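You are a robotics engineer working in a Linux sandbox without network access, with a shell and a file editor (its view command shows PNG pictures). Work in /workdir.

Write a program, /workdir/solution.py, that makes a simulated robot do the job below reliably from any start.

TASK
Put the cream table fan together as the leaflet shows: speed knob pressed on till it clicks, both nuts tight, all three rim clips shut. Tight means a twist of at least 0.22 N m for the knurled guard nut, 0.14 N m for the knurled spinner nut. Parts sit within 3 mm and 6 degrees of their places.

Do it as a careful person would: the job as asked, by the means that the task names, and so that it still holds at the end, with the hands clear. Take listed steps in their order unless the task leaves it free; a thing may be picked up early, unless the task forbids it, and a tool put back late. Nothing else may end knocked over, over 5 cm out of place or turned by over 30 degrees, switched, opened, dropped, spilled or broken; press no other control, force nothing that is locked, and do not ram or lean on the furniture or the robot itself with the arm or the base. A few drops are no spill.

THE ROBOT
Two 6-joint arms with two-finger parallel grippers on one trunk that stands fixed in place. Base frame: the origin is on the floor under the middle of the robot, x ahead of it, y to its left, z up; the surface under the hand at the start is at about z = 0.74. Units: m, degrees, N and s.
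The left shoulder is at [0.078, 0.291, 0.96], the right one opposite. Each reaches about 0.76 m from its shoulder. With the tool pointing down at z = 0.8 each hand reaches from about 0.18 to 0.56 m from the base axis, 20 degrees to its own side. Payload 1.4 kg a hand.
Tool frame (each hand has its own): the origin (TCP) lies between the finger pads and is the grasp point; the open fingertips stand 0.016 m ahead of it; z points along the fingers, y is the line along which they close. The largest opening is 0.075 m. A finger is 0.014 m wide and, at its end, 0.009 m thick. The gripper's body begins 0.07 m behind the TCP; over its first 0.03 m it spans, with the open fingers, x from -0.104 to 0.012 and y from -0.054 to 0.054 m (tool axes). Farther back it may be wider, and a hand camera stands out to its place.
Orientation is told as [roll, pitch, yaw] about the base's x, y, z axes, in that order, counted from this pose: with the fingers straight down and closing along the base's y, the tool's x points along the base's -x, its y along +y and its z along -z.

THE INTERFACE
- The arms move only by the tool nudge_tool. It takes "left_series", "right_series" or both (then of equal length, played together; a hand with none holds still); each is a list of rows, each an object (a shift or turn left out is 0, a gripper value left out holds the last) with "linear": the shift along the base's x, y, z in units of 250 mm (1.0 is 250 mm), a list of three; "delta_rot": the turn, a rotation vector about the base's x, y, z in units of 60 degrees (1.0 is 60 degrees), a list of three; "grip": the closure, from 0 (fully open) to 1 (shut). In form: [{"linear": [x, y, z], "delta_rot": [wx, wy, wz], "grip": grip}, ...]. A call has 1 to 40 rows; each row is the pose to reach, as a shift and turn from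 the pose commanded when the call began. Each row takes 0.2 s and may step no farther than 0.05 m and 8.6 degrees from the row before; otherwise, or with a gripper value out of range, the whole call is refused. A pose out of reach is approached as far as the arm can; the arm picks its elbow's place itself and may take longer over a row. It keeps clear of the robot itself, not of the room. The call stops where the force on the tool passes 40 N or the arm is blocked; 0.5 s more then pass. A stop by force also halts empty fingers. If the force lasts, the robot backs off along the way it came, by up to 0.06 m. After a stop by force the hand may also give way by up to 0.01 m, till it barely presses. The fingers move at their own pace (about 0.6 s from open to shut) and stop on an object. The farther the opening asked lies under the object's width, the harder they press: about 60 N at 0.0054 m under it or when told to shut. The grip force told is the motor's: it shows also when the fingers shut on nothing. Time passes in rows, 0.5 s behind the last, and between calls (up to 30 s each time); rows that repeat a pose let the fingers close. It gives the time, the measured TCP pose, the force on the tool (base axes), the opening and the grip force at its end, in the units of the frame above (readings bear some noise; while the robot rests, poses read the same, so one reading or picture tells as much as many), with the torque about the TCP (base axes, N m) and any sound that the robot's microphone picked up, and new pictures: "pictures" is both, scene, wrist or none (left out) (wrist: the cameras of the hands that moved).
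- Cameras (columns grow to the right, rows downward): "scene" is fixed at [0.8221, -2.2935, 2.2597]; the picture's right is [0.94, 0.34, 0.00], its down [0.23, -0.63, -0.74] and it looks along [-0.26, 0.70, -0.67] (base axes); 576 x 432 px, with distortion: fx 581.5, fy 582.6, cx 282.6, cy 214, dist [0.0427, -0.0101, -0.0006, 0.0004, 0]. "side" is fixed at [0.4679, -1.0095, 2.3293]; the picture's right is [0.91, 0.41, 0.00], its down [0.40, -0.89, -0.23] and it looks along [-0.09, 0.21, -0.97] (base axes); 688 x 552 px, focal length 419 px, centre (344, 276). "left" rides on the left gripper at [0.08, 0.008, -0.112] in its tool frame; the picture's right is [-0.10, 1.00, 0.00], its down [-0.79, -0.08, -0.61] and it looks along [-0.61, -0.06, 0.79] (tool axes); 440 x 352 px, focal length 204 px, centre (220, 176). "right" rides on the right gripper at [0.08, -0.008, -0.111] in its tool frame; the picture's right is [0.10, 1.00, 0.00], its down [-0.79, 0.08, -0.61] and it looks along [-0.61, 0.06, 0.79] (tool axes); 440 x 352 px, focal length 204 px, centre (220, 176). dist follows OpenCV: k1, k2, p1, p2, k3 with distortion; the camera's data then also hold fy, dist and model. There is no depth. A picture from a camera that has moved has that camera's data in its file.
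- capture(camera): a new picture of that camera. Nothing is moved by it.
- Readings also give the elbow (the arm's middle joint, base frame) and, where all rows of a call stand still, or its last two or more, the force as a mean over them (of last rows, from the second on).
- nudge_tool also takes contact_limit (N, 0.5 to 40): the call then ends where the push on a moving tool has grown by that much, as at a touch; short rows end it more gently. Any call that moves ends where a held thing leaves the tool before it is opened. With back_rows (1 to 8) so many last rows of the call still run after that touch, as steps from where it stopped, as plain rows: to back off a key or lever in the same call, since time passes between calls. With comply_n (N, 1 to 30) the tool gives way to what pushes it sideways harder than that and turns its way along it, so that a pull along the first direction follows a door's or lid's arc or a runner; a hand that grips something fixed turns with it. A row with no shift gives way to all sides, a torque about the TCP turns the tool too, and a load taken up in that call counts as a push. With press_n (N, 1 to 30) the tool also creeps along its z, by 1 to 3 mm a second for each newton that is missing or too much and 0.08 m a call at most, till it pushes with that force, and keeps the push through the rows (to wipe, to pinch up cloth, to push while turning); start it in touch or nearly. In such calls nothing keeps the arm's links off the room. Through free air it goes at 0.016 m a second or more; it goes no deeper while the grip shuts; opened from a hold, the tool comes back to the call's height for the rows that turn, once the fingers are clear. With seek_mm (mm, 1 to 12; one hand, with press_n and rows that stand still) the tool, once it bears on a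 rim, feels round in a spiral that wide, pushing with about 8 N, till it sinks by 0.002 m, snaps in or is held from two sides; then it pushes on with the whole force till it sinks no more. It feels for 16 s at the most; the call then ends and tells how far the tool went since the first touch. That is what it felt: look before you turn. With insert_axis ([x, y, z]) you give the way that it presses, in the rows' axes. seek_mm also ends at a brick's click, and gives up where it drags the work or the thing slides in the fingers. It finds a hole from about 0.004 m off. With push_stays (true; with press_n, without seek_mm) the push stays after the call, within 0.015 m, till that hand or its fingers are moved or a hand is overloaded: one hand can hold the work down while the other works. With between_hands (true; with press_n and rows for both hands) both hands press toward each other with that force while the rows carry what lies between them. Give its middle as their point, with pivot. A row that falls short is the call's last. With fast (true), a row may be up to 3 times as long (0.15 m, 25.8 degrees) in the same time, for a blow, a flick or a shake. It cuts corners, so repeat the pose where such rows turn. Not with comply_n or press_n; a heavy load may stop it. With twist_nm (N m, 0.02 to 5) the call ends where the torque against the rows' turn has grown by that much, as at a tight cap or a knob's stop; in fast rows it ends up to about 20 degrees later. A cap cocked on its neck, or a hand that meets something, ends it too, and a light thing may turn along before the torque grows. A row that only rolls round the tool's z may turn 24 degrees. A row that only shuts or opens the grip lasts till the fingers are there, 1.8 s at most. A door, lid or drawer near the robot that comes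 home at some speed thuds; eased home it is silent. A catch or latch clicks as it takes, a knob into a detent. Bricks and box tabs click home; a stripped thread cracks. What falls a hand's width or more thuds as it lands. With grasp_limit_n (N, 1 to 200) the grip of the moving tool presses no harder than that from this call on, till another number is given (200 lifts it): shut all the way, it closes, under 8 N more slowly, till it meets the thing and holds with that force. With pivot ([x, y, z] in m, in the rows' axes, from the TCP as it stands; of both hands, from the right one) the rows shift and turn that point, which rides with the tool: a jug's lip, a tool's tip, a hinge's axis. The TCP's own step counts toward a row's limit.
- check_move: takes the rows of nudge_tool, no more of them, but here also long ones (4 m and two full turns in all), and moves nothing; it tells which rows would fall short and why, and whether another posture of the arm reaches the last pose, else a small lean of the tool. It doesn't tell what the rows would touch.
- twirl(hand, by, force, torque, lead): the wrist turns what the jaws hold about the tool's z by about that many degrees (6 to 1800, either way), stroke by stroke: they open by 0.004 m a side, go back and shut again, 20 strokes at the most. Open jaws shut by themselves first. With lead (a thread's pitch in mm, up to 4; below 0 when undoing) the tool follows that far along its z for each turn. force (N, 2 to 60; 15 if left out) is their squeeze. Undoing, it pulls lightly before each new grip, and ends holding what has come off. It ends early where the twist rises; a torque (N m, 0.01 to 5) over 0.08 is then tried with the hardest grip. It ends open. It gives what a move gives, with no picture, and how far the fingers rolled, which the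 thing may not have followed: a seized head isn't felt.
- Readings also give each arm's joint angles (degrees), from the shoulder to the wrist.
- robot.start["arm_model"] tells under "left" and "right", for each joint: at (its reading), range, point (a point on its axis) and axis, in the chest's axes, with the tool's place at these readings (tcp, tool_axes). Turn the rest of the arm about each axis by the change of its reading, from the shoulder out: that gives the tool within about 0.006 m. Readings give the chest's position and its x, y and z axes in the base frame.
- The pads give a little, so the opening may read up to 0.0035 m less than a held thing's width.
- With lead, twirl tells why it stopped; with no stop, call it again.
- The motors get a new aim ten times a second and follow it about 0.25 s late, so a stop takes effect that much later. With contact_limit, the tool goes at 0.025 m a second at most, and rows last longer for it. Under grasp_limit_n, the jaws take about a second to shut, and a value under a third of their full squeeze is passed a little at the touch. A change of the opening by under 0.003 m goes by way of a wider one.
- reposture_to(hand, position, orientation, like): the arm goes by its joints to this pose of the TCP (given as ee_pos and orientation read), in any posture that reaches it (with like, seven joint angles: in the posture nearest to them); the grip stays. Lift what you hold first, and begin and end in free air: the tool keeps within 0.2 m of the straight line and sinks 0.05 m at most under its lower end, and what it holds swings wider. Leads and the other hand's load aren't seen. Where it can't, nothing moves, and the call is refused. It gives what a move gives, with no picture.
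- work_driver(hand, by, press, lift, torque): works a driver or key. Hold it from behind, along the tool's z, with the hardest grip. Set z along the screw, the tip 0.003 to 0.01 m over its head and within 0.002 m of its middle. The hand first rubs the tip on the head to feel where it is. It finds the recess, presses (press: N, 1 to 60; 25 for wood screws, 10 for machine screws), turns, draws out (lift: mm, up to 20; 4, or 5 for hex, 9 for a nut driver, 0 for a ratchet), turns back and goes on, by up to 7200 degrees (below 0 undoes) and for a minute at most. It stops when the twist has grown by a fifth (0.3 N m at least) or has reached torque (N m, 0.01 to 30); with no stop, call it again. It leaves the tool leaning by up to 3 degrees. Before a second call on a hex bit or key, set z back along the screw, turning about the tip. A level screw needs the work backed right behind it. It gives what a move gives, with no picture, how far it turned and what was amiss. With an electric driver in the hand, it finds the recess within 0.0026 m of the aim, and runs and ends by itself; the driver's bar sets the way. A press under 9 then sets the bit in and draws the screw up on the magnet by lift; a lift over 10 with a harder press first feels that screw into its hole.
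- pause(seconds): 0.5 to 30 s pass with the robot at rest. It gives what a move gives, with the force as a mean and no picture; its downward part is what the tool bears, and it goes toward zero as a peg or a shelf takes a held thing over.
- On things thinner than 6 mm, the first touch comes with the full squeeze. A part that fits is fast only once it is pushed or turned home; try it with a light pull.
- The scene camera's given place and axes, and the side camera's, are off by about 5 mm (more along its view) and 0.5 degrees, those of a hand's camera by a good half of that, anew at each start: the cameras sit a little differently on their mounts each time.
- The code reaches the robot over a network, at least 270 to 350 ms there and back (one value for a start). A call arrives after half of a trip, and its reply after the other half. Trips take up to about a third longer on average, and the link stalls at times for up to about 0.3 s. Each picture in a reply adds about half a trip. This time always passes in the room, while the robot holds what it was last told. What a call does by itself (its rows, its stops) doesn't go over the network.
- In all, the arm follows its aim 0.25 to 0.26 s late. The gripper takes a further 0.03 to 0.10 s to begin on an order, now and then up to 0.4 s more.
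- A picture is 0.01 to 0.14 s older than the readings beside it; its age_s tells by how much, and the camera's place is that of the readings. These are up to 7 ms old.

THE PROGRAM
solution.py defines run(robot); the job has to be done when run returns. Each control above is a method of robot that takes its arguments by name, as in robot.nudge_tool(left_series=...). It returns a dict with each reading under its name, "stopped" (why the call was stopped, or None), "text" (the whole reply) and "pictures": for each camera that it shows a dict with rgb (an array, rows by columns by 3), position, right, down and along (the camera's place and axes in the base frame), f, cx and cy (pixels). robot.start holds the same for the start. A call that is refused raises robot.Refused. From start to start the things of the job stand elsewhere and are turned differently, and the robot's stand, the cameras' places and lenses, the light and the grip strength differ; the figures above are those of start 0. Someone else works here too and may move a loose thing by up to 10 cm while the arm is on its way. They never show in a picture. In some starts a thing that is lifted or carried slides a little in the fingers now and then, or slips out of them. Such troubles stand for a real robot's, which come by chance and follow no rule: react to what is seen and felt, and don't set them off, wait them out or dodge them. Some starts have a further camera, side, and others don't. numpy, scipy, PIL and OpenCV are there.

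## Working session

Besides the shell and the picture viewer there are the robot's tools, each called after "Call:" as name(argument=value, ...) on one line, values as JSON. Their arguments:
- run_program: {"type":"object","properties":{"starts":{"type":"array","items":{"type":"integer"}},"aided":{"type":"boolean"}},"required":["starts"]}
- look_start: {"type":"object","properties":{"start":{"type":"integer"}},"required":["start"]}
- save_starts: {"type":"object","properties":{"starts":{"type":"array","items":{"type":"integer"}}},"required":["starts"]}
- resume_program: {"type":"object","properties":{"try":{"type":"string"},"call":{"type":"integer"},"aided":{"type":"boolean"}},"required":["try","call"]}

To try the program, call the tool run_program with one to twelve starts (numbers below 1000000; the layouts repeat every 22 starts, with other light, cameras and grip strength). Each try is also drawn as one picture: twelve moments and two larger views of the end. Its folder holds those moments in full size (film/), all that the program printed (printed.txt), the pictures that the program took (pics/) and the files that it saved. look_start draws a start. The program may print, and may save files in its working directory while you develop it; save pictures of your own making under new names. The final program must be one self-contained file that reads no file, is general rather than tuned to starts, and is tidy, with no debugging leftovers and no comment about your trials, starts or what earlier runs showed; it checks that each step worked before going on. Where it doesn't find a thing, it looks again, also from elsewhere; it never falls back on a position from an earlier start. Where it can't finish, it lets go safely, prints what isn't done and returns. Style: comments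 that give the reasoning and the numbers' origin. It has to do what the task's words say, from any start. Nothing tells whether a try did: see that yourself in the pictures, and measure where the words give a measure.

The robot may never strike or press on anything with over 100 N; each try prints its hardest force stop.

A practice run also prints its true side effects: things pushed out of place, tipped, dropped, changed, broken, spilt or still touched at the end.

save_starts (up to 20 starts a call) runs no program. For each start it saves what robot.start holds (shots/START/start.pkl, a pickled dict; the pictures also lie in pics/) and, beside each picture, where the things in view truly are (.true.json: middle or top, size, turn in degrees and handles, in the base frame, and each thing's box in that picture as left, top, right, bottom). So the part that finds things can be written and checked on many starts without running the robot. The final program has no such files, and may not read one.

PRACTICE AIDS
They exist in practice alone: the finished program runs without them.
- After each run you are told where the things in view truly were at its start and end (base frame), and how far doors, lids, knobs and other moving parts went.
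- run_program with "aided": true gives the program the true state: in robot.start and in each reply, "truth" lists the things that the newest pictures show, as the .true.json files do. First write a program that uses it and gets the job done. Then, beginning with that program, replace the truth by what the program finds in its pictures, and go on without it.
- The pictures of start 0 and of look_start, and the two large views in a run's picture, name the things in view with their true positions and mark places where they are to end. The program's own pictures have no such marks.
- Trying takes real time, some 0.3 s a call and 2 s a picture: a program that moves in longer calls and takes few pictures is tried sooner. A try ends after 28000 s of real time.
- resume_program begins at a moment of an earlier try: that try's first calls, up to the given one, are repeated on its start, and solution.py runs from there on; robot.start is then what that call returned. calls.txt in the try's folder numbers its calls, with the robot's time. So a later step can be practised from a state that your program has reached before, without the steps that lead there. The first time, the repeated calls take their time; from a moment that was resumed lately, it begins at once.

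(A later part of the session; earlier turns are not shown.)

```bash
cd /workdir; ls; wc -l src/*.py; cat src/a_base.py
```

```text
dev
pics
runs
shots
solution.py
src
start0
   325 src/a_base.py
   193 src/b_calib.py
   204 src/c_move.py
   174 src/d_fit.py
    77 src/d_tint.py
    73 src/d_unknown.py
   168 src/e_shapes.py
   216 src/f_plan.py
   218 src/g_find.py
   344 src/h_carry.py
   543 src/i_build.py
  2535 total
from functools import lru_cache

import cv2
import numpy as np
from scipy import ndimage, sparse
from scipy.spatial import cKDTree
from scipy.spatial.distance import cdist
from scipy.spatial.transform import Rotation

HANDS = ("left", "right")
UP = np.array([0.0, 0.0, 1.0])
TABLE = 0.74                        # height of the bench, from the task
DOWN = np.diag([-1.0, 1.0, -1.0])   # tool axes at orientation [0, 0, 0]
OPEN = 0.075                        # widest opening of the fingers
REAL_JOINTS = [0, 1, 3, 4, 5, 6]    # the readings list a third joint that does not move


class Trouble(Exception):
    """A step that cannot be done."""


# ---------------------------------------------------------------- geometry

def norm(v):
    return np.linalg.norm(v, axis=-1)


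def unit(v):
    return np.asarray(v) / np.maximum(norm(v), 1e-12)[..., None]


def turn(rotvec):
    """Rotation matrices of rotation vectors (radians)."""
    rotvec = np.asarray(rotvec, float)
    return Rotation.from_rotvec(rotvec.reshape(-1, 3)).as_matrix().reshape(rotvec.shape + (3,))


def rotvec(R):
    return Rotation.from_matrix(np.reshape(R, (-1, 3, 3))).as_rotvec().reshape(np.shape(R)[:-1])


def about(axis, degrees):
    return turn(np.radians(degrees)[..., None] * np.asarray(axis, float))


def spin(degrees):
    return about(UP, np.asarray(degrees, float))


def inverse(R):
    return np.swapaxes(R, -1, -2)


def apply(R, v):
    return np.einsum("...ij,...j->...i", R, v)


def wrap(degrees, period=360.0):
    return (degrees + period / 2) % period - period / 2


def bearing(v):
    v = np.asarray(v)
    return np.degrees(np.arctan2(v[..., 1], v[..., 0]))


def heading(degrees):
    a = np.radians(degrees)
    return np.stack([np.cos(a), np.sin(a), np.zeros_like(a)], -1)


def angle_about(axis, u, v):
    """Signed angle (radians) that takes u to v round the axis."""
    return np.arctan2(np.cross(u, v) @ axis, (u * v).sum(-1) - (u @ axis) * (v @ axis))


def relative(frame, pose):
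    """A pose, told in a frame."""
    return frame[1].T @ (pose[0] - frame[0]), frame[1].T @ pose[1]


def compose(frame, pose):
    return frame[0] + apply(frame[1], pose[0]), frame[1] @ pose[1]


def raised(pose, height):
    return pose[0] + height * UP, pose[1]


def grid(*axes):
    """All combinations of the axes' values, as one flat array for each axis."""
    return [values.ravel() for values in np.meshgrid(*axes, indexing="ij")]


def tool(azimuth, lean, roll=0.0):
    """Tool axes: fingers leaning from straight down towards an azimuth, then rolled."""
    return spin(azimuth) @ about([0, -1, 0], np.asarray(lean, float)) @ DOWN @ spin(roll)


# ---------------------------------------------------------------- arms

class Chain:
    """Geometry of a six-joint arm, given at the joint angles `home`."""

    def __init__(self, home, limits, points, axes, tcp, frame):
        self.home, self.limits, self.points, self.axes, self.tcp, self.frame = home, limits, points, axes, tcp, frame

    def moved(self, shift, R):
        return Chain(self.home, self.limits, self.points @ R.T + shift, self.axes @ R.T,
                     R @ self.tcp + shift, R @ self.frame)

    def forward(self, q):
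        """TCP, tool axes, and each joint's point and axis, for any stack of joint angles."""
        R, t = np.broadcast_to(np.eye(3), q.shape[:-1] + (3, 3)), np.zeros(q.shape[:-1] + (3,))
        points, axes = [], []
        for i in range(6):
            points.append(R @ self.points[i] + t)
            axes.append(R @ self.axes[i])
            R = R @ turn((q[..., i] - self.home[i])[..., None] * self.axes[i])
            t = points[-1] - R @ self.points[i]
        return R @ self.tcp + t, R @ self.frame, np.stack(points, -2), np.stack(axes, -2)

    def solve(self, p, R):
        """Joint angles (elbow up) for any stack of poses; NaN where out of reach.

        Joints 2 to 4 are parallel and joints 5 and 6 meet in a point that lies in the
        arm's plane, so the angles follow one after the other."""
        P, A = self.points, self.axes
        normal, z0 = A[1], self.frame[:, 2]
        wrist0 = P[5] + A[5] * ((P[4] - P[5]) @ A[5])
        wrist = p + R @ (self.frame.T @ (wrist0 - self.tcp))
        d1 = angle_about(A[0], np.cross(normal, UP), wrist - P[0])
        undo = turn(-d1[..., None] * A[0])
        wrist, R = apply(undo, wrist - P[0]) + P[0], undo @ R
        side = np.sign(np.cross(normal, z0) @ A[4])
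        pitch = angle_about(normal, A[4], side * np.cross(normal, R[..., 2]))
        pitched = turn(pitch[..., None] * normal)
        R = inverse(pitched) @ R
        d5 = angle_about(A[4], z0, R[..., 2])
        d6 = angle_about(A[5], self.frame[:, 0], apply(turn(-d5[..., None] * A[4]), R[..., 0]))
        span = wrist + pitched @ (P[3] - wrist0) - P[1]
        upper, fore = P[2] - P[1], P[3] - P[2]
        bend = (norm(span) ** 2 - upper @ upper - fore @ fore) / (2 * norm(upper) * norm(fore))
        d3 = np.arccos(np.clip(bend, -1, 1)) - angle_about(normal, upper, fore)
        d2 = angle_about(normal, upper + turn(d3[..., None] * normal) @ fore, span)
        q = self.home + np.stack([d1, d2, d3, pitch - d2 - d3, d5, d6], -1)
        middle = self.limits.mean(1)
        q = middle + wrap(q - middle, 2 * np.pi)
        return np.where((np.abs(bend) < 1)[..., None], q, np.nan)


class Arm:
    """One arm: its readings, and the errors that separate them from the truth."""

    # Rough masses (kg) of the links behind joints 2 to 6; they only shape the sag,
    # whose size is calibrated.
    MASSES = (1.3, 0.9, 0.4, 0.4, 0.7)
    # The errors: 6 joint zeros (rad); the camera's shift (m) and turn (rad) on its mount; the sag
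    # of joints 2 to 4 (rad per N m); the shoulder's shift and turn on the trunk.
    EXPECTED = np.r_[np.zeros(12), np.radians([0.05, 0.13, 0.33]), np.zeros(6)]
    SPREAD = np.r_[np.radians([2, 0.5, 0.5, 2, 2, 2]), [0.004] * 3, np.radians([0.25] * 3),
                   np.radians([0.015, 0.05, 0.08]), [0.0015] * 3, np.radians([0.3] * 3)]
    # Play in the gears (rad): the upright first joint trails its motor, the wrist
    # joints hang to the side that gravity pulls them to.
    TRAIL = np.radians(0.11)
    HANG = np.radians([0, 0, 0, 0.2, 0.25, 0])
    # N m per rad by which a joint's command lies beyond it, from the force that is read in pushes.
    SPRINGS = np.array([80.0, 80.0, 80.0, 10.0, 10.0, 10.0])

    def __init__(self, start, name):
        model = start["arm_model"][name]
        self.name = name
        self.side = 1 if name == "left" else -1
        self.told = Chain(np.radians(model["at"])[REAL_JOINTS], np.radians(model["range"])[REAL_JOINTS],
                          np.array(model["point"])[REAL_JOINTS], unit(np.array(model["axis"])[REAL_JOINTS]),
                          np.array(model["tcp"]), turn(rotvec(np.array(model["tool_axes"]).T))
                          ).moved(np.array(start["chest position"]), np.array(start["chest axes"]).T)
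        self.levelled = self.told       # the same arm, once the trunk's own lean is known
        self.q = self.told.home.copy()  # joint readings
        self.trailing = 0.0             # side of the first joint's play, -1 to 1
        self.reserve = 0.0              # reach that is left unused, once the arm has shaken at a stretch
        self.set_errors(self.EXPECTED)

    def set_errors(self, errors):
        self.errors = errors.copy()
        self.shoulder = self.levelled.points[0]
        R = turn(errors[18:21])
        chain = self.levelled.moved(errors[15:18] + self.shoulder - R @ self.shoulder, R)
        self.forward, self.solve = chain.forward, chain.solve

    def slack(self, q):
        """How much farther (m) the wrist would reach with the elbow straight."""
        P, A = self.told.points, self.told.axes
        upper, fore = P[2] - P[1], P[3] - P[2]
        bend = q[..., 2] - self.told.home[2] + angle_about(A[1], upper, fore)
        return np.nan_to_num((norm(upper) + norm(fore)) * (1 - np.cos(bend / 2)), nan=-1.0)

    def margin(self, q):
        """Degrees by which true joint angles keep from the nearest limit (-99 where out of reach).

        The straight arm is a limit too: each mm of slack beyond the reserve counts as 1.5 degrees."""
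        read = q - self.errors[:6]
        room = np.degrees(np.minimum(read - self.told.limits[:, 0], self.told.limits[:, 1] - read))
        return np.nan_to_num(np.minimum(room.min(-1), 1500 * (self.slack(q) - self.reserve)), nan=-99.0)

    def weight(self, q):
        """Torque of gravity about each joint."""
        _, R, P, A = self.told.forward(q)
        middles = ((P[..., 1, :] + P[..., 2, :]) / 2, (P[..., 2, :] + P[..., 3, :]) / 2,
                   P[..., 3, :], P[..., 4, :], P[..., 5, :] + 0.03 * R[..., 2])
        torque = np.zeros(q.shape)
        for link, (middle, mass) in enumerate(zip(middles, self.MASSES), 1):
            moment = np.cross(middle[..., None, :] - P, -9.8 * mass * UP)
            torque[..., :link + 1] += (moment * A).sum(-1)[..., :link + 1]
        return torque

    def strain(self, q):
        """How far the joints' commands must lie beyond q for the fingertips to push straight down with 1 N."""
        p, R, P, A = self.forward(q)
        return -np.cross(A, (p + 0.016 * R[..., 2])[..., None, :] - P)[..., 2] / self.SPRINGS

    def bias(self, q, trailing):
        """What the true joint angles have beyond the readings q."""
        torque = self.weight(q)
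        bias = self.errors[:6] + self.HANG * np.tanh(torque / 0.1)
        bias[..., 0] -= self.TRAIL * trailing
        bias[..., 1:4] += self.errors[12:15] * torque[..., 1:4]
        return bias

    def correct(self, q, trailing, p, R):
        """True pose of something on the hand that is read at p, R."""
        p0, R0 = self.told.forward(q)[:2]
        p1, R1 = self.forward(q + self.bias(q, trailing))[:2]
        return p1 + R1 @ R0.T @ (p - p0), R1 @ R0.T @ R

    def note(self, reply):
        """Take over the readings of a reply."""
        axes = Rotation.from_euler("xyz", reply[self.name + "_orientation"], degrees=True).as_matrix() @ DOWN
        self.read = np.array(reply[self.name + "_ee_pos"]), axes
        q = np.radians(reply[self.name + "_joint angles"])[REAL_JOINTS]
        finer = self.told.solve(*self.read)     # the pose is told more finely than the angles
        if np.abs(finer - q).max() < 0.02:
            q = finer
        self.trailing = float(np.clip(self.trailing + (q[0] - self.q[0]) / self.TRAIL, -1, 1))
        self.q = q
        self.width = reply[self.name + "_grip_width"]
        self.gripping = reply[self.name + "_grasp_force"] > 5

    def pose(self):
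        """True pose of the tool."""
        return self.correct(self.q, self.trailing, *self.read)

    def joints(self):
        """True joint angles."""
        return self.q + self.bias(self.q, self.trailing)

    def reading_for(self, q):
        """The poses that are read when the true joint angles are q."""
        near = q - self.bias(q - self.errors[:6], self.trailing)
        return self.told.forward(q - self.bias(near, self.trailing))[:2]


# ---------------------------------------------------------------- cameras

class View:
    """A picture of a hand's camera, with the camera's true place."""

    def __init__(self, arm, picture, other):
        self.arm, self.q, self.trailing = arm, arm.q.copy(), arm.trailing
        self.width, self.read_tool = arm.width, arm.read
        self.others = hand_solids(other.pose(), other.width)
        self.rgb = np.asarray(picture["rgb"])[..., :3]
        self.f = picture["f"]
        # The data count from a pixel's corner, the arrays from its middle.
        self.centre = np.array([picture["cx"], picture["cy"]]) - 0.5
        axes = np.array([picture["right"], picture["down"], picture["along"]]).T
        self.read = np.array(picture["position"], float), turn(rotvec(axes))
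        self.p, self.R = self.modelled()
        self._levels = self._covered = None

    def modelled(self):
        """The camera's place as the arm's readings and errors give it."""
        p, R = self.arm.correct(self.q, self.trailing, *self.read)
        hand = R @ self.read[1].T @ self.read_tool[1]
        return p + hand @ self.arm.errors[6:9], turn(hand @ self.arm.errors[9:12]) @ R

    def tool(self):
        """The tool's pose that goes with the camera's place."""
        p, R = self.arm.correct(self.q, self.trailing, *self.read_tool)
        eye, axes = self.modelled()
        return self.p + self.R @ axes.T @ (p - eye), self.R @ axes.T @ R

    def match_up(self, seen, true):
        """Move the camera so that what it shows at one pose comes to be at another."""
        self.p, self.R = compose(true, relative(seen, (self.p, self.R)))

    def levels(self):
        if self._levels is None:
            self._levels = cv2.GaussianBlur(self.rgb.astype(np.float32), (0, 0), 0.5)
        return self._levels

    def covered(self):
        if self._covered is None:
            self._covered = gripper_mask(self, 2)
        return self._covered

    def hidden(self, covers):
        """Pixels that the hands or some convex solids cover."""
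        mask = self.covered().astype(np.uint8)
        for solid in list(covers) + self.others:
            if ((solid - self.p) @ self.R[:, 2]).min() > 0.03:
                cv2.fillConvexPoly(mask, cv2.convexHull(self.project(solid).round().astype(np.int32)), 1)
        return mask > 0

    def project(self, points):
        local = (points - self.p) @ self.R
        return self.f * local[..., :2] / np.maximum(local[..., 2:], 1e-3) + self.centre

    def rays(self, pixels):
        flat = (np.asarray(pixels, float) - self.centre) / self.f
        return unit(np.concatenate([flat, np.ones_like(flat[..., :1])], -1) @ self.R.T)

    def on_plane(self, pixels, z):
        rays = self.rays(pixels)
        return self.p + rays * ((z - self.p[2]) / rays[..., 2:])
```

```bash
cd /workdir; cat src/c_move.py
```

```text
# ---------------------------------------------------------------- clearance

# Cross-sections of a finger: tool z, least and greatest x, thickness (from the task's
# figures and from the outline that one hand's camera sees of the other).
FINGER = np.array([[0.016, -0.008, 0.007, 0.006], [0.008, -0.015, 0.008, 0.009], [0.0, -0.021, 0.008, 0.010],
                   [-0.012, -0.031, 0.009, 0.014], [-0.025, -0.043, 0.009, 0.020], [-0.04, -0.058, 0.010, 0.030],
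                   [-0.053, -0.092, 0.011, 0.038], [-0.066, -0.095, 0.012, 0.038]])
FINGER_POINTS = np.array([[x, y, z] for z, x0, x1, thick in FINGER for y in (0.0, thick)
                          for x in np.linspace(x0, x1, 2 + int((x1 - x0) / 0.014))])
# Balls (x, y, z, radius) round the gripper's body, its motor, the camera and the camera's stalk.
HAND_BALLS = np.array([[x, y, -0.078, 0.017] for x in (-0.088, -0.06, -0.032, -0.004) for y in (-0.039, -0.013, 0.013, 0.039)]
                      + [[-0.044, 0, z, 0.031] for z in (-0.105, -0.135, -0.165)]
                      + [[0.088, y, -0.12, 0.016] for y in (-0.007, 0.007)]
                      + [[x, 0, -0.121, 0.012] for x in (0.02, 0.04, 0.06)])
FINGER_COUNT = 2 * len(FINGER_POINTS)
FOREARM = 6     # balls along it


def arm_balls(arm, q, width):
    """Centres and radii of balls that cover the fingers (first), the hand and the forearm (last)."""
    p, R, P, _ = arm.forward(q)
    finger = FINGER_POINTS + [0, width / 2, 0]
    local = np.r_[finger, finger * [1, -1, 1], HAND_BALLS[:, :3]]
    along = np.linspace(0, 1, FOREARM)[:, None]
    centres = np.concatenate([p[..., None, :] + local @ inverse(R), P[..., 4:5, :],
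                              P[..., 3:4, :] * (1 - along) + P[..., 2:3, :] * along], -2)
    return centres, np.r_[np.zeros(FINGER_COUNT), HAND_BALLS[:, 3], 0.04, [0.045] * FOREARM]


def tube(inner, outer, low, high, centre=(0.0, 0.0)):
    """Distance function of an upright tube; with an inner radius of 0 it is a full cylinder."""
    def distance(points):
        radius = norm(points[..., :2] - centre)
        out = np.maximum(radius - outer, inner - radius) if inner else radius - outer
        up = np.maximum(points[..., 2] - high, low - points[..., 2])
        return np.hypot(np.maximum(out, 0), np.maximum(up, 0)) + np.minimum(np.maximum(out, up), 0)
    return distance


def box(centre, half, R=np.eye(3)):
    """Distance function of a box."""
    def distance(points):
        out = np.abs((points - centre) @ R) - half
        return norm(np.maximum(out, 0)) + np.minimum(out.max(-1), 0)
    return distance


def clearance(obstacles, centres, radii):
    gap = np.full(centres.shape[:-2], 1.0)
    for distance in obstacles:
        gap = np.minimum(gap, (distance(centres) - radii).min(-1))
    return gap


def blend(start, end, shares):
    """Poses on the straight way between two poses."""
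    (p0, R0), (p1, R1) = start, end
    shares = np.asarray(shares, float)[:, None]
    return p0 + shares * (p1 - p0), turn(shares * rotvec(R1 @ R0.T)) @ R0


# ---------------------------------------------------------------- motion

STIFFNESS = 600.0   # N per m by which the command lies beyond what the hand touches
HOP = 0.014         # friction swallows up to 8 mm of a move that turns back
NO_LEAD = np.zeros(3), np.eye(3)


class Body:
    """The robot's controls, in true poses."""

    def __init__(self, robot):
        self.robot = robot
        self.arms = [Arm(robot.start, name) for name in HANDS]
        self.left, self.right = self.arms
        self.sounds = ""    # what the microphone has picked up
        self.take(robot.start)
        for arm in self.arms:
            arm.aim = arm.read      # the pose commanded last, from which a call's rows count
            # The camera's place on the hand, as it is read.
            arm.mount = relative(arm.read, View(arm, robot.start["pictures"][arm.name], self.other(arm)).read)

    def other(self, arm):
        return self.left if arm is self.right else self.right

    def take(self, reply):
        for arm in self.arms:
            arm.note(reply)
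        self.sounds += reply.get("heard") or ""
        return reply

    def look(self, arm):
        """A picture of a hand's camera, taken once the arm is still: the picture is older than the readings.

        A stretched arm may sway, and two readings may then agree by chance, so it has to give three."""
        for attempt in range(5):
            before = arm.read[0]
            if attempt or arm.slack(arm.q) < 0.05:
                self.stay(arm, 1)
            if norm(arm.read[0] - before) < 0.0018 or attempt == 4:
                view = View(arm, self.robot.capture(camera=arm.name)["pictures"][arm.name], self.other(arm))
                if norm(view.read[0] - compose(arm.read, arm.mount)[0]) < 0.0018:
                    break
        return view

    def play(self, arm, p, R, width=None, **options):
        """Command a series of poses, given as they are read."""
        rows = [{"linear": (shift / 0.25).tolist(), "delta_rot": (np.degrees(swing) / 60).tolist()}
                for shift, swing in zip(p - arm.aim[0], rotvec(R @ arm.aim[1].T))]
        if width is not None:
            for row in rows:
                row["grip"] = float(np.clip(1 - width / OPEN, 0, 1))
        try:
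            reply = self.take(self.robot.nudge_tool(**{arm.name + "_series": rows}, **options))
        except self.robot.Refused as why:
            raise Trouble(f"a move of the {arm.name} hand was refused: {why}")
        # After a stop the robot goes on from where the hand is.
        arm.aim = arm.read if reply["stopped"] else (p[-1], R[-1])
        if any(word in (reply["stopped"] or "") for word in ("blocked", "passed its limit")):
            # A soft arm may shake with its elbow under 50 degrees, which leaves 0.05 m of slack.
            if arm.slack(arm.told.solve(p, R)).min() < 0.05:
                arm.reserve = 0.045
            self.take(self.robot.pause(seconds=4))
            arm.aim = arm.read
            raise Trouble(f"the {arm.name} hand was {reply['stopped']}")
        return reply

    def stay(self, arm, rows, **options):
        """Play rows that stand still."""
        return self.play(arm, np.array([arm.aim[0]] * rows), np.array([arm.aim[1]] * rows), **options)

    def lag(self, arm, push=0.0):
        """The shift and turn by which the command lies beyond the hand, with a push (N) downward added.

        Friction and a load account for a centimetre at most; any more would press on something."""
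        shift, swing = arm.aim[0] - arm.read[0], rotvec(arm.aim[1] @ arm.read[1].T)
        return (shift * 0.01 / max(norm(shift), 0.01) - push / STIFFNESS * UP,
                turn(swing * 0.06 / max(norm(swing), 0.06)))

    def follow(self, arm, path, lead=NO_LEAD, push=0.0, step=0.035, swing=7.5, **options):
        """Follow a dense path of true joint angles, easing in and out; returns the last reply.

        lead: a shift and turn by which the command is to run ahead of the path.
        push: N with which fingertips that are in touch bear down. The wrist is far softer than the
              arm, so a command that merely lay lower would push sideways as much as down."""
        p, R = arm.reading_for(path + push * arm.strain(path))
        p, R = np.r_[[arm.aim[0]], p + lead[0]], np.r_[[arm.aim[1]], lead[1] @ R]
        cost = np.maximum(norm(np.diff(p, axis=0)) / step, np.degrees(norm(rotvec(R[1:] @ inverse(R[:-1])))) / swing)
        cost = np.r_[0, np.cumsum(cost + 1e-9)]
        count = int(np.ceil(cost[-1])) + 1
        pace = np.r_[0.5, np.ones(count - 2), 0.5] if count > 2 else np.array([0.5, 0.5])
        places = np.interp(np.cumsum(pace) / pace.sum() * cost[-1], cost, np.arange(len(cost)))
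        poses = [blend((p[k], R[k]), (p[k + 1], R[k + 1]), [place - k])
                 for place, k in zip(places, np.minimum(places.astype(int), len(p) - 2))]
        p, R = (np.concatenate(part + part[-1:]) for part in zip(*poses))
        for first in range(0, len(p), 40):
            reply = self.play(arm, p[first:first + 40], R[first:first + 40], **options)
            if reply["stopped"]:
                break
        return reply

    def trace(self, arm, p, R, **options):
        """Go through a dense series of true poses."""
        path = arm.solve(p, R)
        if np.isnan(path).any():
            raise Trouble(f"the {arm.name} hand cannot reach {np.round(p[-1], 3)}")
        return self.follow(arm, path, **options)

    def line(self, arm, p, R=None, **options):
        """Go straight to a true pose."""
        start = arm.pose()
        return self.trace(arm, *blend(start, (p, start[1] if R is None else R), np.linspace(0, 1, 11)[1:]), **options)

    def settle(self, arm, p, R, within=0.0006):
        """Come down on a pose by a hop; returns by how much it is missed.

        The joints' friction leaves a millimetre or two of a sideways move undone, and sets that free on the way
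        down. After a hop the hand lags behind its command just as it will further down, to about 0.4 mm."""
        hop = next((hop for hop in (HOP, HOP / 2) if arm.margin(arm.solve(p + hop * UP, R)) > 0), 0.0)
        heights = hop * np.sin(np.linspace(0, np.pi, 11))[1:, None]
        lead, lags = self.lag(arm), []
        for attempt in range(6):
            self.trace(arm, p + heights * UP, np.array([R] * len(heights)), lead=lead, step=0.003, swing=4)
            miss, swing = arm.pose()[0] - p, np.degrees(norm(rotvec(R @ arm.pose()[1].T)))
            if max(norm(miss * [1, 1, 0.4]), swing / 1000) < (within if attempt < 2 else 0.0015 * attempt - 0.0015):
                break
            # An arm that sticks and slips stops a little differently each time: the mean is the best guess.
            lags.append(self.lag(arm))
            lead = np.mean([lag[0] for lag in lags], 0), lags[-1][1]
        return norm(miss)

    def lean_on(self, arm, push=0.0):
        """Push down with so many N from where the hand is; with none, the hand goes slack."""
        return self.follow(arm, arm.joints()[None], push=push, step=0.005, swing=2)

    def grip(self, arm, width, force=200.0, on=0.0):
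        """Open the fingers to a width, or shut them (width 0) with a force on something that is `on` wide."""
        for _ in range(2):      # now and then they set off late, and are still on their way when the call ends
            reply = self.stay(arm, 2, width=width, grasp_limit_n=force)
            if abs(arm.width - max(width, on)) < 0.003:
                break
        return reply
```

```bash
cd /workdir; cat src/f_plan.py src/g_find.py
```

```text
# ---------------------------------------------------------------- finding free ways

CHEST = box([0.0, 0.0, 0.86], [0.16, 0.45, 0.05])   # the plate that the shoulders stand on
GAP = 0.015                                         # least room on free ways: the soft arm cuts corners by a centimetre
FOREARM_BERTH = 0.03                                # the robot itself stops a hand 4 cm from the other forearm
NEIGHBOURS = unit(np.delete(np.transpose(grid(*[(-1.0, 0.0, 1.0)] * 3)), 13, 0))


class Cell(Body):
    """The robot among the things on the bench."""

    def __init__(self, robot):
        self.fan, self.knob, self.rear, self.nut = make_fan(), make_knob(), make_rear_guard(), make_guard_nut()
        self.propeller, self.spinner, self.front = make_propeller(), make_spinner(), make_front_guard()
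        # The large ones first: where they stand, the small ones need not be sought.
        self.things = [self.fan, self.front, self.propeller, self.rear, self.nut, self.knob, self.spinner]
        super().__init__(robot)
        self.area = np.zeros((0, 2))    # outline of a part of the bench that is sure to be free for the parts
        self.clutter = lambda points: np.ones(points.shape[:-1])    # distance to whatever else stands about
        self.random = np.random.default_rng(0)

    def take(self, reply):
        super().take(reply)
        for thing in self.things:
            if thing.holder:
                thing.pose = compose(thing.holder.pose(), thing.in_hand)
        return reply

    def held(self, arm):
        return next((thing for thing in self.things if thing.holder is arm), None)

    def load(self, arm):
        """Points of what a hand holds, in its tool's frame."""
        thing = self.held(arm)
        return np.zeros((0, 3)) if thing is None else thing.in_hand[0] + thing.outline @ thing.in_hand[1].T

    def other_arm(self, arm):
        """Distance function of the other arm, with a centimetre to spare for the roughness of its balls."""
        other = self.other(arm)
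        centres, radii = arm_balls(other, other.joints(), other.width)
        few = np.r_[:FINGER_COUNT:7, FINGER_COUNT:len(radii)]
        centres, radii = centres[few], np.maximum(radii[few], 0.008) + 0.01
        radii[-FOREARM:] += FOREARM_BERTH
        return lambda points: (cdist(points.reshape(-1, 3), centres) - radii).min(1).reshape(points.shape[:-1])

    def between_arms(self, arm, centres, radii):
        """How far an arm's balls keep from the other arm."""
        return clearance([self.other_arm(arm)], centres, radii + FOREARM_BERTH * (np.arange(len(radii))[::-1] < FOREARM))

    def known_obstacles(self, arm, but=()):
        """Distance functions of the bench, the trunk and the things."""
        # A thing whose place is not known may stand anywhere on the bench.
        top = TABLE + max([0.0] + [thing.height for thing in self.things if thing.pose is None])
        things = [t.distance for t in self.things if t.pose is not None and t.holder is not arm and t not in but]
        return [lambda points: points[..., 2] - top, CHEST] + things

    def room(self, arm, q, margin):
        """Least distance between all else and the arm with its load, at true joint angles q; -1 out of reach."""
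        fine = arm.margin(q) > margin
        gap = np.full(fine.shape, -1.0)
        if fine.any():
            centres, radii = arm_balls(arm, q[fine], arm.width)
            p, R = arm.forward(q[fine])[:2]
            load = self.load(arm)
            centres, radii = np.concatenate([p[:, None] + load @ inverse(R), centres], 1), np.r_[np.zeros(len(load)), radii]
            gap[fine] = np.minimum(clearance(self.known_obstacles(arm) + [self.clutter], centres, radii),
                                   self.between_arms(arm, centres, radii))
            if len(load):       # what is carried tilts by 35 degrees at most, and stays over the bench
                spot, axes = compose((p, R), self.held(arm).in_hand)
                gap[fine] -= (axes[:, 2, 2] < 0.82) | ~inside(self.area, spot[:, :2], 0.0)
        return gap

    def escape(self, arm, q, room, gap):
        """The shortest straight move of the tool that gains room up to a gap, and loses none on the way."""
        here = room(q[None])[0]
        if here >= gap:
            return q[None]
        p, R = arm.forward(q)[:2]
        ways, lengths = np.r_[[-R[:, 2], unit(UP - R[:, 2])], NEIGHBOURS], np.arange(0.008, 0.081, 0.008)
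        paths = arm.solve(p + ways[:, None] * lengths[:, None], R)
        rooms = room(paths)
        marks = np.minimum(rooms, gap) - 0.05 * lengths + 0.001 * ways[:, 2:]
        marks[np.minimum.accumulate(rooms, 1) < here - 0.0005] = -1
        way, end = np.unravel_index(marks.argmax(), marks.shape)
        return np.r_[q[None], paths[way, :end + 1]] if marks[way, end] > here else q[None]

    def waypoints(self, arm, start, goal, count):
        """Random joint angles round the straight way: half of them anywhere, half with the tool above that way."""
        q = start + self.random.uniform(0, 1, (count, 1)) * (goal - start)
        noise = self.random.uniform(0.2, 1, (count, 1)) * self.random.normal(size=(count, 6))
        p, R = arm.forward(q)[:2]
        above = arm.solve(p + 0.09 * noise[:, :3] + self.random.uniform(0, 0.2, (count, 1)) * UP, turn(0.3 * noise[:, 3:]) @ R)
        return np.where(np.isfinite(above) & (np.arange(count) % 2 == 0)[:, None], above, q + 0.6 * noise)

    def connect(self, arm, start, goal, room, gap, rounds):
        """A path that keeps a gap, found by growing trees from both ends till they see each other; or None."""
        def leg(a, b):
            return np.linspace(a, b, 3 + int(np.abs(b - a).max() / 0.025))

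        def free(a, b):
            return all((room(leg(a, b)[part]) > gap).all() for part in (slice(2, None, 5), slice(None)))

        def pruned(chain):
            """The chain without the waypoints that are not needed, and with the others drawn in."""
            kept = [0]
            while kept[-1] < len(chain) - 1:
                kept.append(next((k for k in range(len(chain) - 1, kept[-1] + 1, -1) if free(chain[kept[-1]], chain[k])), kept[-1] + 1))
            chain = [chain[k] for k in kept]
            for share in (0.5, 0.3, 0.15):
                for k in range(1, len(chain) - 1):
                    nearer = chain[k] + share * ((chain[k - 1] + chain[k + 1]) / 2 - chain[k])
                    if free(chain[k - 1], nearer) and free(nearer, chain[k + 1]):
                        chain[k] = nearer
            return chain

        def apart(chains, q):
            weights = [1, 1, 1, 0.5, 0.4, 0.3]      # the joints near the shoulder move the hand most
            return cdist(np.array([chain[-1] for chain in chains]) * weights, q * weights)

        if free(start, goal):
            return leg(start, goal)
        trees = [[start]], [[goal]]                 # each branch is the chain of joint angles from its root
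        for k in range(rounds):
            tree, facing = trees[k % 2], trees[1 - k % 2]
            targets = self.waypoints(arm, start, goal, 20)
            roots = [tree[i] for i in apart(tree, targets).argmin(0)]
            ends = np.array([root[-1] for root in roots])
            steps = (targets - ends) / np.abs(targets - ends).max(1, keepdims=True)
            shoots = ends[:, None] + steps[:, None] * np.arange(0.025, 0.4, 0.025)[:, None]
            lengths = np.cumprod(room(shoots) > gap + 0.001, 1).sum(1)
            fresh = [root + [shoot[n - 2]] for root, shoot, n in zip(roots, shoots, lengths) if n > 1]
            tree += fresh
            if not fresh:
                continue
            distances = apart(facing, np.array([chain[-1] for chain in fresh]))
            for j in np.argsort(distances.min(0))[:5]:
                partner = facing[distances[:, j].argmin()]
                if free(fresh[j][-1], partner[-1]):
                    chain = pruned(fresh[j] + partner[::-1])[::1 - 2 * (k % 2)]
                    return np.concatenate([leg(a, b) for a, b in zip(chain, chain[1:])])
        return None

    def route(self, arm, goal):
        """Joint angles out into the free, through it (with a wide berth where there is room) and in to a goal; or None."""
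        start = arm.joints()
        # The robot's own steering may let a nearly straight elbow lock: the way is no straighter than it has to be.
        margin, slack = min(3.0, arm.margin(start) - 0.5), min(0.025, arm.slack(start), arm.slack(goal)) - 0.003
        room = lambda q: np.where(arm.slack(q) > slack, self.room(arm, q, margin), -1.0)
        if room(goal[None])[0] < 0:
            return None
        for gap, rounds in ((0.035, 10), (GAP, 120)):
            first, last = self.escape(arm, start, room, gap), self.escape(arm, goal, room, gap)[::-1]
            least = min(gap, *room(np.array([first[-1], last[0]])))
            if least > gap - GAP:
                middle = self.connect(arm, first[-1], last[0], room, least - 0.002, rounds)
                if middle is not None:
                    return [first, middle, last]
        return None

    def go(self, arm, pose):
        """Go to a pose on a free path, if there is one; returns whether there was."""
        pieces = self.route(arm, arm.solve(*pose))
        for piece, step in zip(pieces or [], (0.02, 0.035, 0.02)):
            stopped = len(piece) > 1 and self.follow(arm, piece[1:], step=0.02 if arm.reserve else step)["stopped"]
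            if stopped:
                raise Trouble(f"the {arm.name} hand was {stopped}")
        return pieces is not None

    def travel(self, arm, pose):
        if not self.go(arm, pose):
            raise Trouble(f"the {arm.name} hand finds no free way to {np.round(pose[0], 3)}")

    def send(self, arm, pose, width):
        """Send an empty hand to work at a pose, with its fingers so far open and the other hand out of the way."""
        self.park(self.other(arm))
        if abs(arm.width - width) > 0.002:
            self.grip(arm, width, 30)
        self.travel(arm, pose)

    def park(self, arm):
        """Take a hand out of the way: high, beside its shoulder."""
        rest = np.array([0.28, 0.38 * arm.side, 1.04]), tool(15 * arm.side, 22)
        if norm(arm.pose()[0] - rest[0]) > 0.03:
            self.travel(arm, rest)

    def facing(self, arm, point):
        return float(bearing(point - arm.shoulder))

    def camera(self, arm, p, R):
        """Where the camera is when the tool is at p, R."""
        eye, axes = arm.mount
        return p + apply(R, eye + arm.errors[6:9]), R @ axes

    def watch(self, arm, target, liking, distances=(0.16, 0.2, 0.25, 0.31), through=()):
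        """Bring a hand to where its camera has a point in plain sight; returns whether there was such a place.

        liking: gives marks to the directions in which the camera would look.
        through: things that do not count as blocking the sight."""
        azimuth, lean, distance, roll = grid(self.facing(arm, target) + np.arange(-75, 76, 12.5),
                                             np.arange(-10, 71, 8.0), distances, [-25.0, 0.0, 25.0])
        R = tool(azimuth, lean, roll)
        eye, axes = self.camera(arm, np.zeros(3), R)
        sight = axes @ unit([0, -0.38, 1])      # the part of the picture that the gripper leaves free
        p = target - distance[:, None] * sight - eye
        q = arm.solve(p, R)
        good = (self.room(arm, q, 8.0) > GAP + 0.005) & (arm.slack(q) > 0.012)
        # The other arm goes on working, and needs room for that.
        balls = arm_balls(arm, q[good], arm.width)
        good[good] = np.minimum(self.between_arms(arm, *balls), clearance([self.clutter], *balls)) > 0.04
        ray = target - sight[good, None] * (distance[good, None] * np.linspace(0.2, 0.85, 12))[..., None]
        good[good] = clearance(self.known_obstacles(arm, through)[2:] + [self.other_arm(arm), self.clutter], ray, 0.0) > 0.003
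        marks = liking(sight) - 4 * distance - 0.002 * np.abs(roll) - 0.05 * norm(np.nan_to_num(q) - arm.joints())
        marks += 20 * np.minimum(arm.slack(q), 0.035)
        return any(self.go(arm, (p[k], R[k])) for k in [k for k in np.argsort(-marks) if good[k]][:3])


# ---------------------------------------------------------------- keeping track of the things

# The right hand's poses for a look round (the left one's are mirrored): bearing and distance from the
# shoulder, height, and the tool's azimuth from that bearing, its lean and its roll. They clear the
# finished fan, and swing every joint widely, which is what tells the joints' errors apart.
SURVEY = [(25, 0.24, 1.01, 0, 3, 0), (40, 0.27, 1.02, 0, 6, 70), (12, 0.27, 1.02, 0, 6, -70), (8, 0.35, 1.02, 0, 15, 0),
          (8, 0.42, 1.03, 10, 28, 55), (28, 0.46, 1.03, -10, 30, -50), (35, 0.39, 1.03, 0, 20, 0),
          (38, 0.36, 1.03, 40, 25, 0), (25, 0.37, 1.03, -45, 25, 0), (25, 0.27, 1.03, 0, 35, 0),
          (22, 0.48, 1.04, 0, 40, 0), (18, 0.33, 1.03, 30, 22, -80), (25, 0.31, 1.03, -30, 22, 80),
          (12, 0.35, 1.03, -50, 18, 0), (0, 0.33, 1.03, -28, 16, 0), (5, 0.27, 1.02, -35, 18, 0), (-10, 0.27, 1.02, 0, 14, 0)]
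# Support of a fit. In plain sight a shape gets 0.7 and more on its thing; the likest of all other things on the bench
# gets up to 0.45, and a place that the thing has left under 0.3.
PLAIN, SURE, THERE = 0.7, 0.57, 0.4
NEAR, FAR = (4, 3, 2, 1.5), (10, 8, 6, 4, 3, 2, 1.5)    # reaches of a fit


def steep(sight):
    return -2 * sight[:, 2]


class Finder(Cell):
    """Finds the things, and finds them again."""

    def __init__(self, robot):
        super().__init__(robot)
        rear = self.rear.shape
        self.head = Shape(marks=[m + FACE * UP for m in rear.marks] + [lathe((0.0036, 0.172), (0.0036, SHAFT_TOP))],
                          rings=[(ring + FACE * UP, kind) for ring, kind in rear.rings])

    def covers(self, *but):
        return [solid for t in self.things if t.pose is not None and t not in but for solid in t.covers()]

    def survey(self, swerve=0.0):
        """Pictures of the bench from both hands; the swerve (degrees) varies their places."""
        views = []
        for arm in self.arms:
            self.park(self.other(arm))
            for way, distance, height, azimuth, lean, roll in SURVEY:
                way = -arm.side * (way + swerve)
                p = np.r_[(arm.shoulder + distance * heading(way))[:2], height]
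                if self.go(arm, (p, tool(way - arm.side * azimuth, lean, -arm.side * roll))):
                    views.append(self.look(arm))
        self.park(self.right)
        return views

    def take_stock(self):
        """Calibrate the arms and find the fan and its parts, looking round again while any is missing."""
        views = []
        for swerve in (0.0, -10.0, 10.0):
            latest = self.survey(swerve)
            views = views[-len(latest):] + latest
            try:
                points = calibrate(self.arms, views, 1)
            except Trouble:
                continue
            # The floor's many spots tell what is level, and the things' feet how high the bench is.
            floor = fit_plane(points[points[:, 2] < 0.2], np.geomspace(0.1, 0.01, 8))
            shift, R = level(self.arms, views, floor, None)
            points = points @ R.T + shift
            for thing in self.things:
                thing.pose = None
            if all([self.locate(thing, latest, 0.008, 0.7) for thing in self.things]):
                break
        missing = [thing.name for thing in self.things if thing.pose is None]
        if missing:
            raise Trouble("not found: " + ", ".join(missing))
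        shift, R = level(self.arms, views, fit_plane(np.array([t.p for t in self.things]), [0.003, 0.002], 0.02), TABLE)
        points = points @ R.T + shift
        for thing in self.things:
            thing.pose = np.r_[(R @ thing.p + shift)[:2], TABLE], spin(thing.yaw)
            self.refit(thing, latest, [0.002, 0.002, 0, 0, 0, 2], NEAR[2:])
        self.add_to_area([circle(t.radius, 0, t.p[:2]) for t in self.things] + [self.fan.at(circle(0.03, 0, STEM[:2]))])
        self.map_clutter(latest, points)

    def map_clutter(self, views, spots):
        """Find what else stands about, from the views and from the spots that the calibration has found."""
        def foreign(points):    # the parts have the bench between them to themselves
            apart = np.min([thing.distance(points) for thing in self.things], 0) > 0.015
            return points[apart & ~inside(self.area, points[:, :2], 0.0)]

        guards = [guard.at(guard.outline) for guard in (self.rear, self.front)]
        top = relief(foreign(find_surfaces(views, self.covers() + guards)))
        top *= without_specks(top > 0, 300)     # a straight edge matches at any height, which leaves small islands
        spots = foreign(spots[(spots[:, 2] > TABLE + 0.012) & (spots[:, 2] < 1.2) & (spots[:, 0] > 0.17)])
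        if len(spots) > 3:
            top = np.maximum(top, relief(spots[cKDTree(spots).query(spots, 3)[0][:, 2] < 0.03]))
        self.clutter = relief_distance(top)

    def add_to_area(self, outlines):
        corners = np.concatenate([self.area] + [outline[:, :2] for outline in outlines])
        self.area = corners[hull_of(corners)]

    def place(self, thing, pose):
        """Note where a thing is, and so where all is that rides with it."""
        thing.pose, thing.strayed = pose, False
        if thing.holder:
            thing.in_hand = relative(thing.holder.pose(), pose)
        if thing.on_fan:
            thing.on_fan = relative(self.fan.pose, pose)
        for part in self.things:
            if thing is self.fan and part.on_fan:
                part.pose = compose(pose, part.on_fan)

    def match(self, thing, views, guess, doubt, reaches, axes=np.eye(3), pivot=None):
        """Fit a thing's shape, without noting the result."""
        doubt = np.array(doubt, float) * [1, 1, 1, 1, 1, bool(thing.period)]
        return fit(thing.shape, views, guess, doubt, reaches, self.covers(thing), axes, pivot)

    def track_clips(self, views, doubt):
        """Correct the front guard's turn, which only its clips show, by up to so many degrees."""
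        turned = tabs_turn(views, self.front.pose, np.arange(-doubt, doubt + 0.1), self.blue_covers())
        self.place(self.front, (self.front.p, self.front.pose[1] @ spin(turned or 0.0)))

    def blue_covers(self):
        """What is blue behind the front guard's clips, and must not be taken for them."""
        parts = [part for part in (self.propeller, self.knob) if part.pose is not None and not part.on_fan]
        return [part.at(lathe((part.radius, 0), (part.radius, part.height))) for part in parts]

    def refit(self, thing, views, doubt, reaches=NEAR):
        """Correct a thing's pose from pictures; returns whether they show it there."""
        found = self.match(thing, views, thing.pose, doubt, reaches)
        if found.support > THERE:
            self.place(thing, found.pose)
        return found.support > THERE

    def locate(self, thing, views, rise=0.001, tilt=0.0, near=None):
        """Seek a thing on the bench by its colour, and test the likeliest places by its outline.

        rise, tilt: doubt about the bench's height and slope; near: a point from which it cannot be far."""
        others = [t for t in self.things if t is not thing and t.pose is not None and not (t.strayed or t.on_fan)]

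        def allowed(feet):
            free = np.min([np.ones(len(feet))] + [t.distance(feet + 0.008 * UP) for t in others], 0) > 0.6 * thing.radius
            return free if near is None else free & (norm((feet - near)[:, :2]) < 0.2)

        yaws = np.arange(0, thing.period, 10.0) if thing.period and not thing.turn_in else [0.0]
        best = Fit(None, SURE)
        for _, guess in thing.sign.search(views, yaws, allowed, self.covers(thing))[:25]:
            doubt = [0.006, 0.006, rise, tilt, tilt, 5 * (len(yaws) > 1)]
            found = fit(thing.shape, views, guess, doubt, (7, 5, 4, 3, 2, 1.5), self.covers(thing))
            best = max(best, found, key=lambda f: f.support)
            if best.support > PLAIN:
                break
        turned = None if best.pose is None else 0.0
        if best.pose is not None and thing.turn_in:
            turned = thing.turn_in(views, best.pose, np.arange(-8.0, thing.period + 8), self.covers(thing))
        if turned is not None:
            self.place(thing, (best.pose[0], best.pose[1] @ spin(turned)))
        return turned is not None

    def find_again(self, thing):
        """Look for a thing round its last place, and failing that all over the bench."""
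        last, views = thing.p, []
        for arm in self.arms:
            self.park(self.other(arm))
            for side in (1, -1):
                across = side * heading(self.facing(arm, last) + 90)
                if self.watch(arm, last, lambda sight: steep(sight) + sight @ across, (0.25, 0.31), [thing]):
                    views.append(self.look(arm))
        self.park(self.right)
        if not (views and self.locate(thing, views, near=last)) and not self.locate(thing, views + self.survey()):
            raise Trouble(f"the {thing.name} is not to be seen")
        self.add_to_area([circle(0.012, 0, thing.p[:2])])

    def confirm(self, thing, views, doubt=0.004):
        """Make sure from close by that a loose thing is still where it was, and correct its pose."""
        if not self.refit(thing, views, [doubt, doubt, 0.001, 0, 0, 3], FAR[1:]):
            thing.strayed = True
            raise Trouble(f"the {thing.name} is not where it was")
        if thing is self.front:
            self.track_clips(views, 10)

    def track_fan(self, views):
        """Correct the fan's pose: pushes shift it by millimetres. The rear guard, once on, shows best where it is.

        The two arms disagree by a millimetre or two. The first view has the say, and the others are matched up
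        to it, so that they tell truly where a part is beside the fan."""
        guess = np.r_[self.fan.p[:2], TABLE], self.fan.pose[1]
        shape = self.head if self.rear.on_fan else self.fan.shape
        covers = self.covers(self.fan, self.rear)
        found = fit(shape, views, guess, [0.002, 0.002, 0.001, 0, 0, 1], NEAR, covers)
        if found.support < PLAIN:
            wide = fit(shape, views, guess, [0.006, 0.006, 0.001, 0, 0, 3], FAR, covers)
            found = wide if wide.support > found.support + 0.05 else found
        if len(views) > 1:
            found = fit(shape, views[:1], found.pose, [0.001, 0.001, 0.0005, 0, 0, 0.4], NEAR[1:], covers)
            for view in views[1:]:
                view.match_up(fit(shape, [view], found.pose, [0.0015] * 3 + [0.3] * 3, NEAR[1:], covers).pose, found.pose)
            found.support = fit(shape, views, found.pose, np.zeros(6), NEAR[-1:], covers).support
        # The wires of a guard in front hide much, and are not modelled: less support has to do.
        if found.support < THERE - 0.08:
            self.fan.strayed = True
            raise Trouble("the fan is not where it was")
        self.place(self.fan, found.pose)

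    def track_load(self, arm, views):
        """Correct the pose of what a hand holds. It can slide between the pads, and turn about their axis."""
        part = self.held(arm)
        pads, axes = arm.pose()
        doubt = np.array([0.002, 0.0007, 0.002, 1, 2, 1] if part is not self.rear else [0.002, 0.001, 0.002, 2, 2, 2])
        if not part.period:     # turning about its own axis would change nothing that is seen
            axes = np.c_[np.cross(axes[:, 1], part.pose[1][:, 2]), axes[:, 1], part.pose[1][:, 2]]
        # Each fit begins where the part was gripped. A camera tells distance badly, and errors would add up.
        guess = compose(arm.pose(), part.as_gripped)
        found = self.match(part, views, guess, doubt, NEAR, axes, pads)
        slid = found
        for slide in 3.5 * doubt * np.r_[np.zeros((1, 6)), np.eye(6), -np.eye(6)]:
            if slid.support < PLAIN:
                swing = turn(axes @ np.radians(slide[3:]))
                start = pads + axes @ slide[:3] + swing @ (guess[0] - pads), swing @ guess[1]
                slid = max(slid, self.match(part, views, start, 3 * doubt, FAR, axes, pads), key=lambda f: f.support)
        if slid.support > found.support + 0.07:
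            found, part.as_gripped = slid, relative(arm.pose(), slid.pose)
        if found.support < THERE + 0.05:
            raise Trouble(f"the {part.name} has shifted in the fingers")
        self.place(part, found.pose)
```

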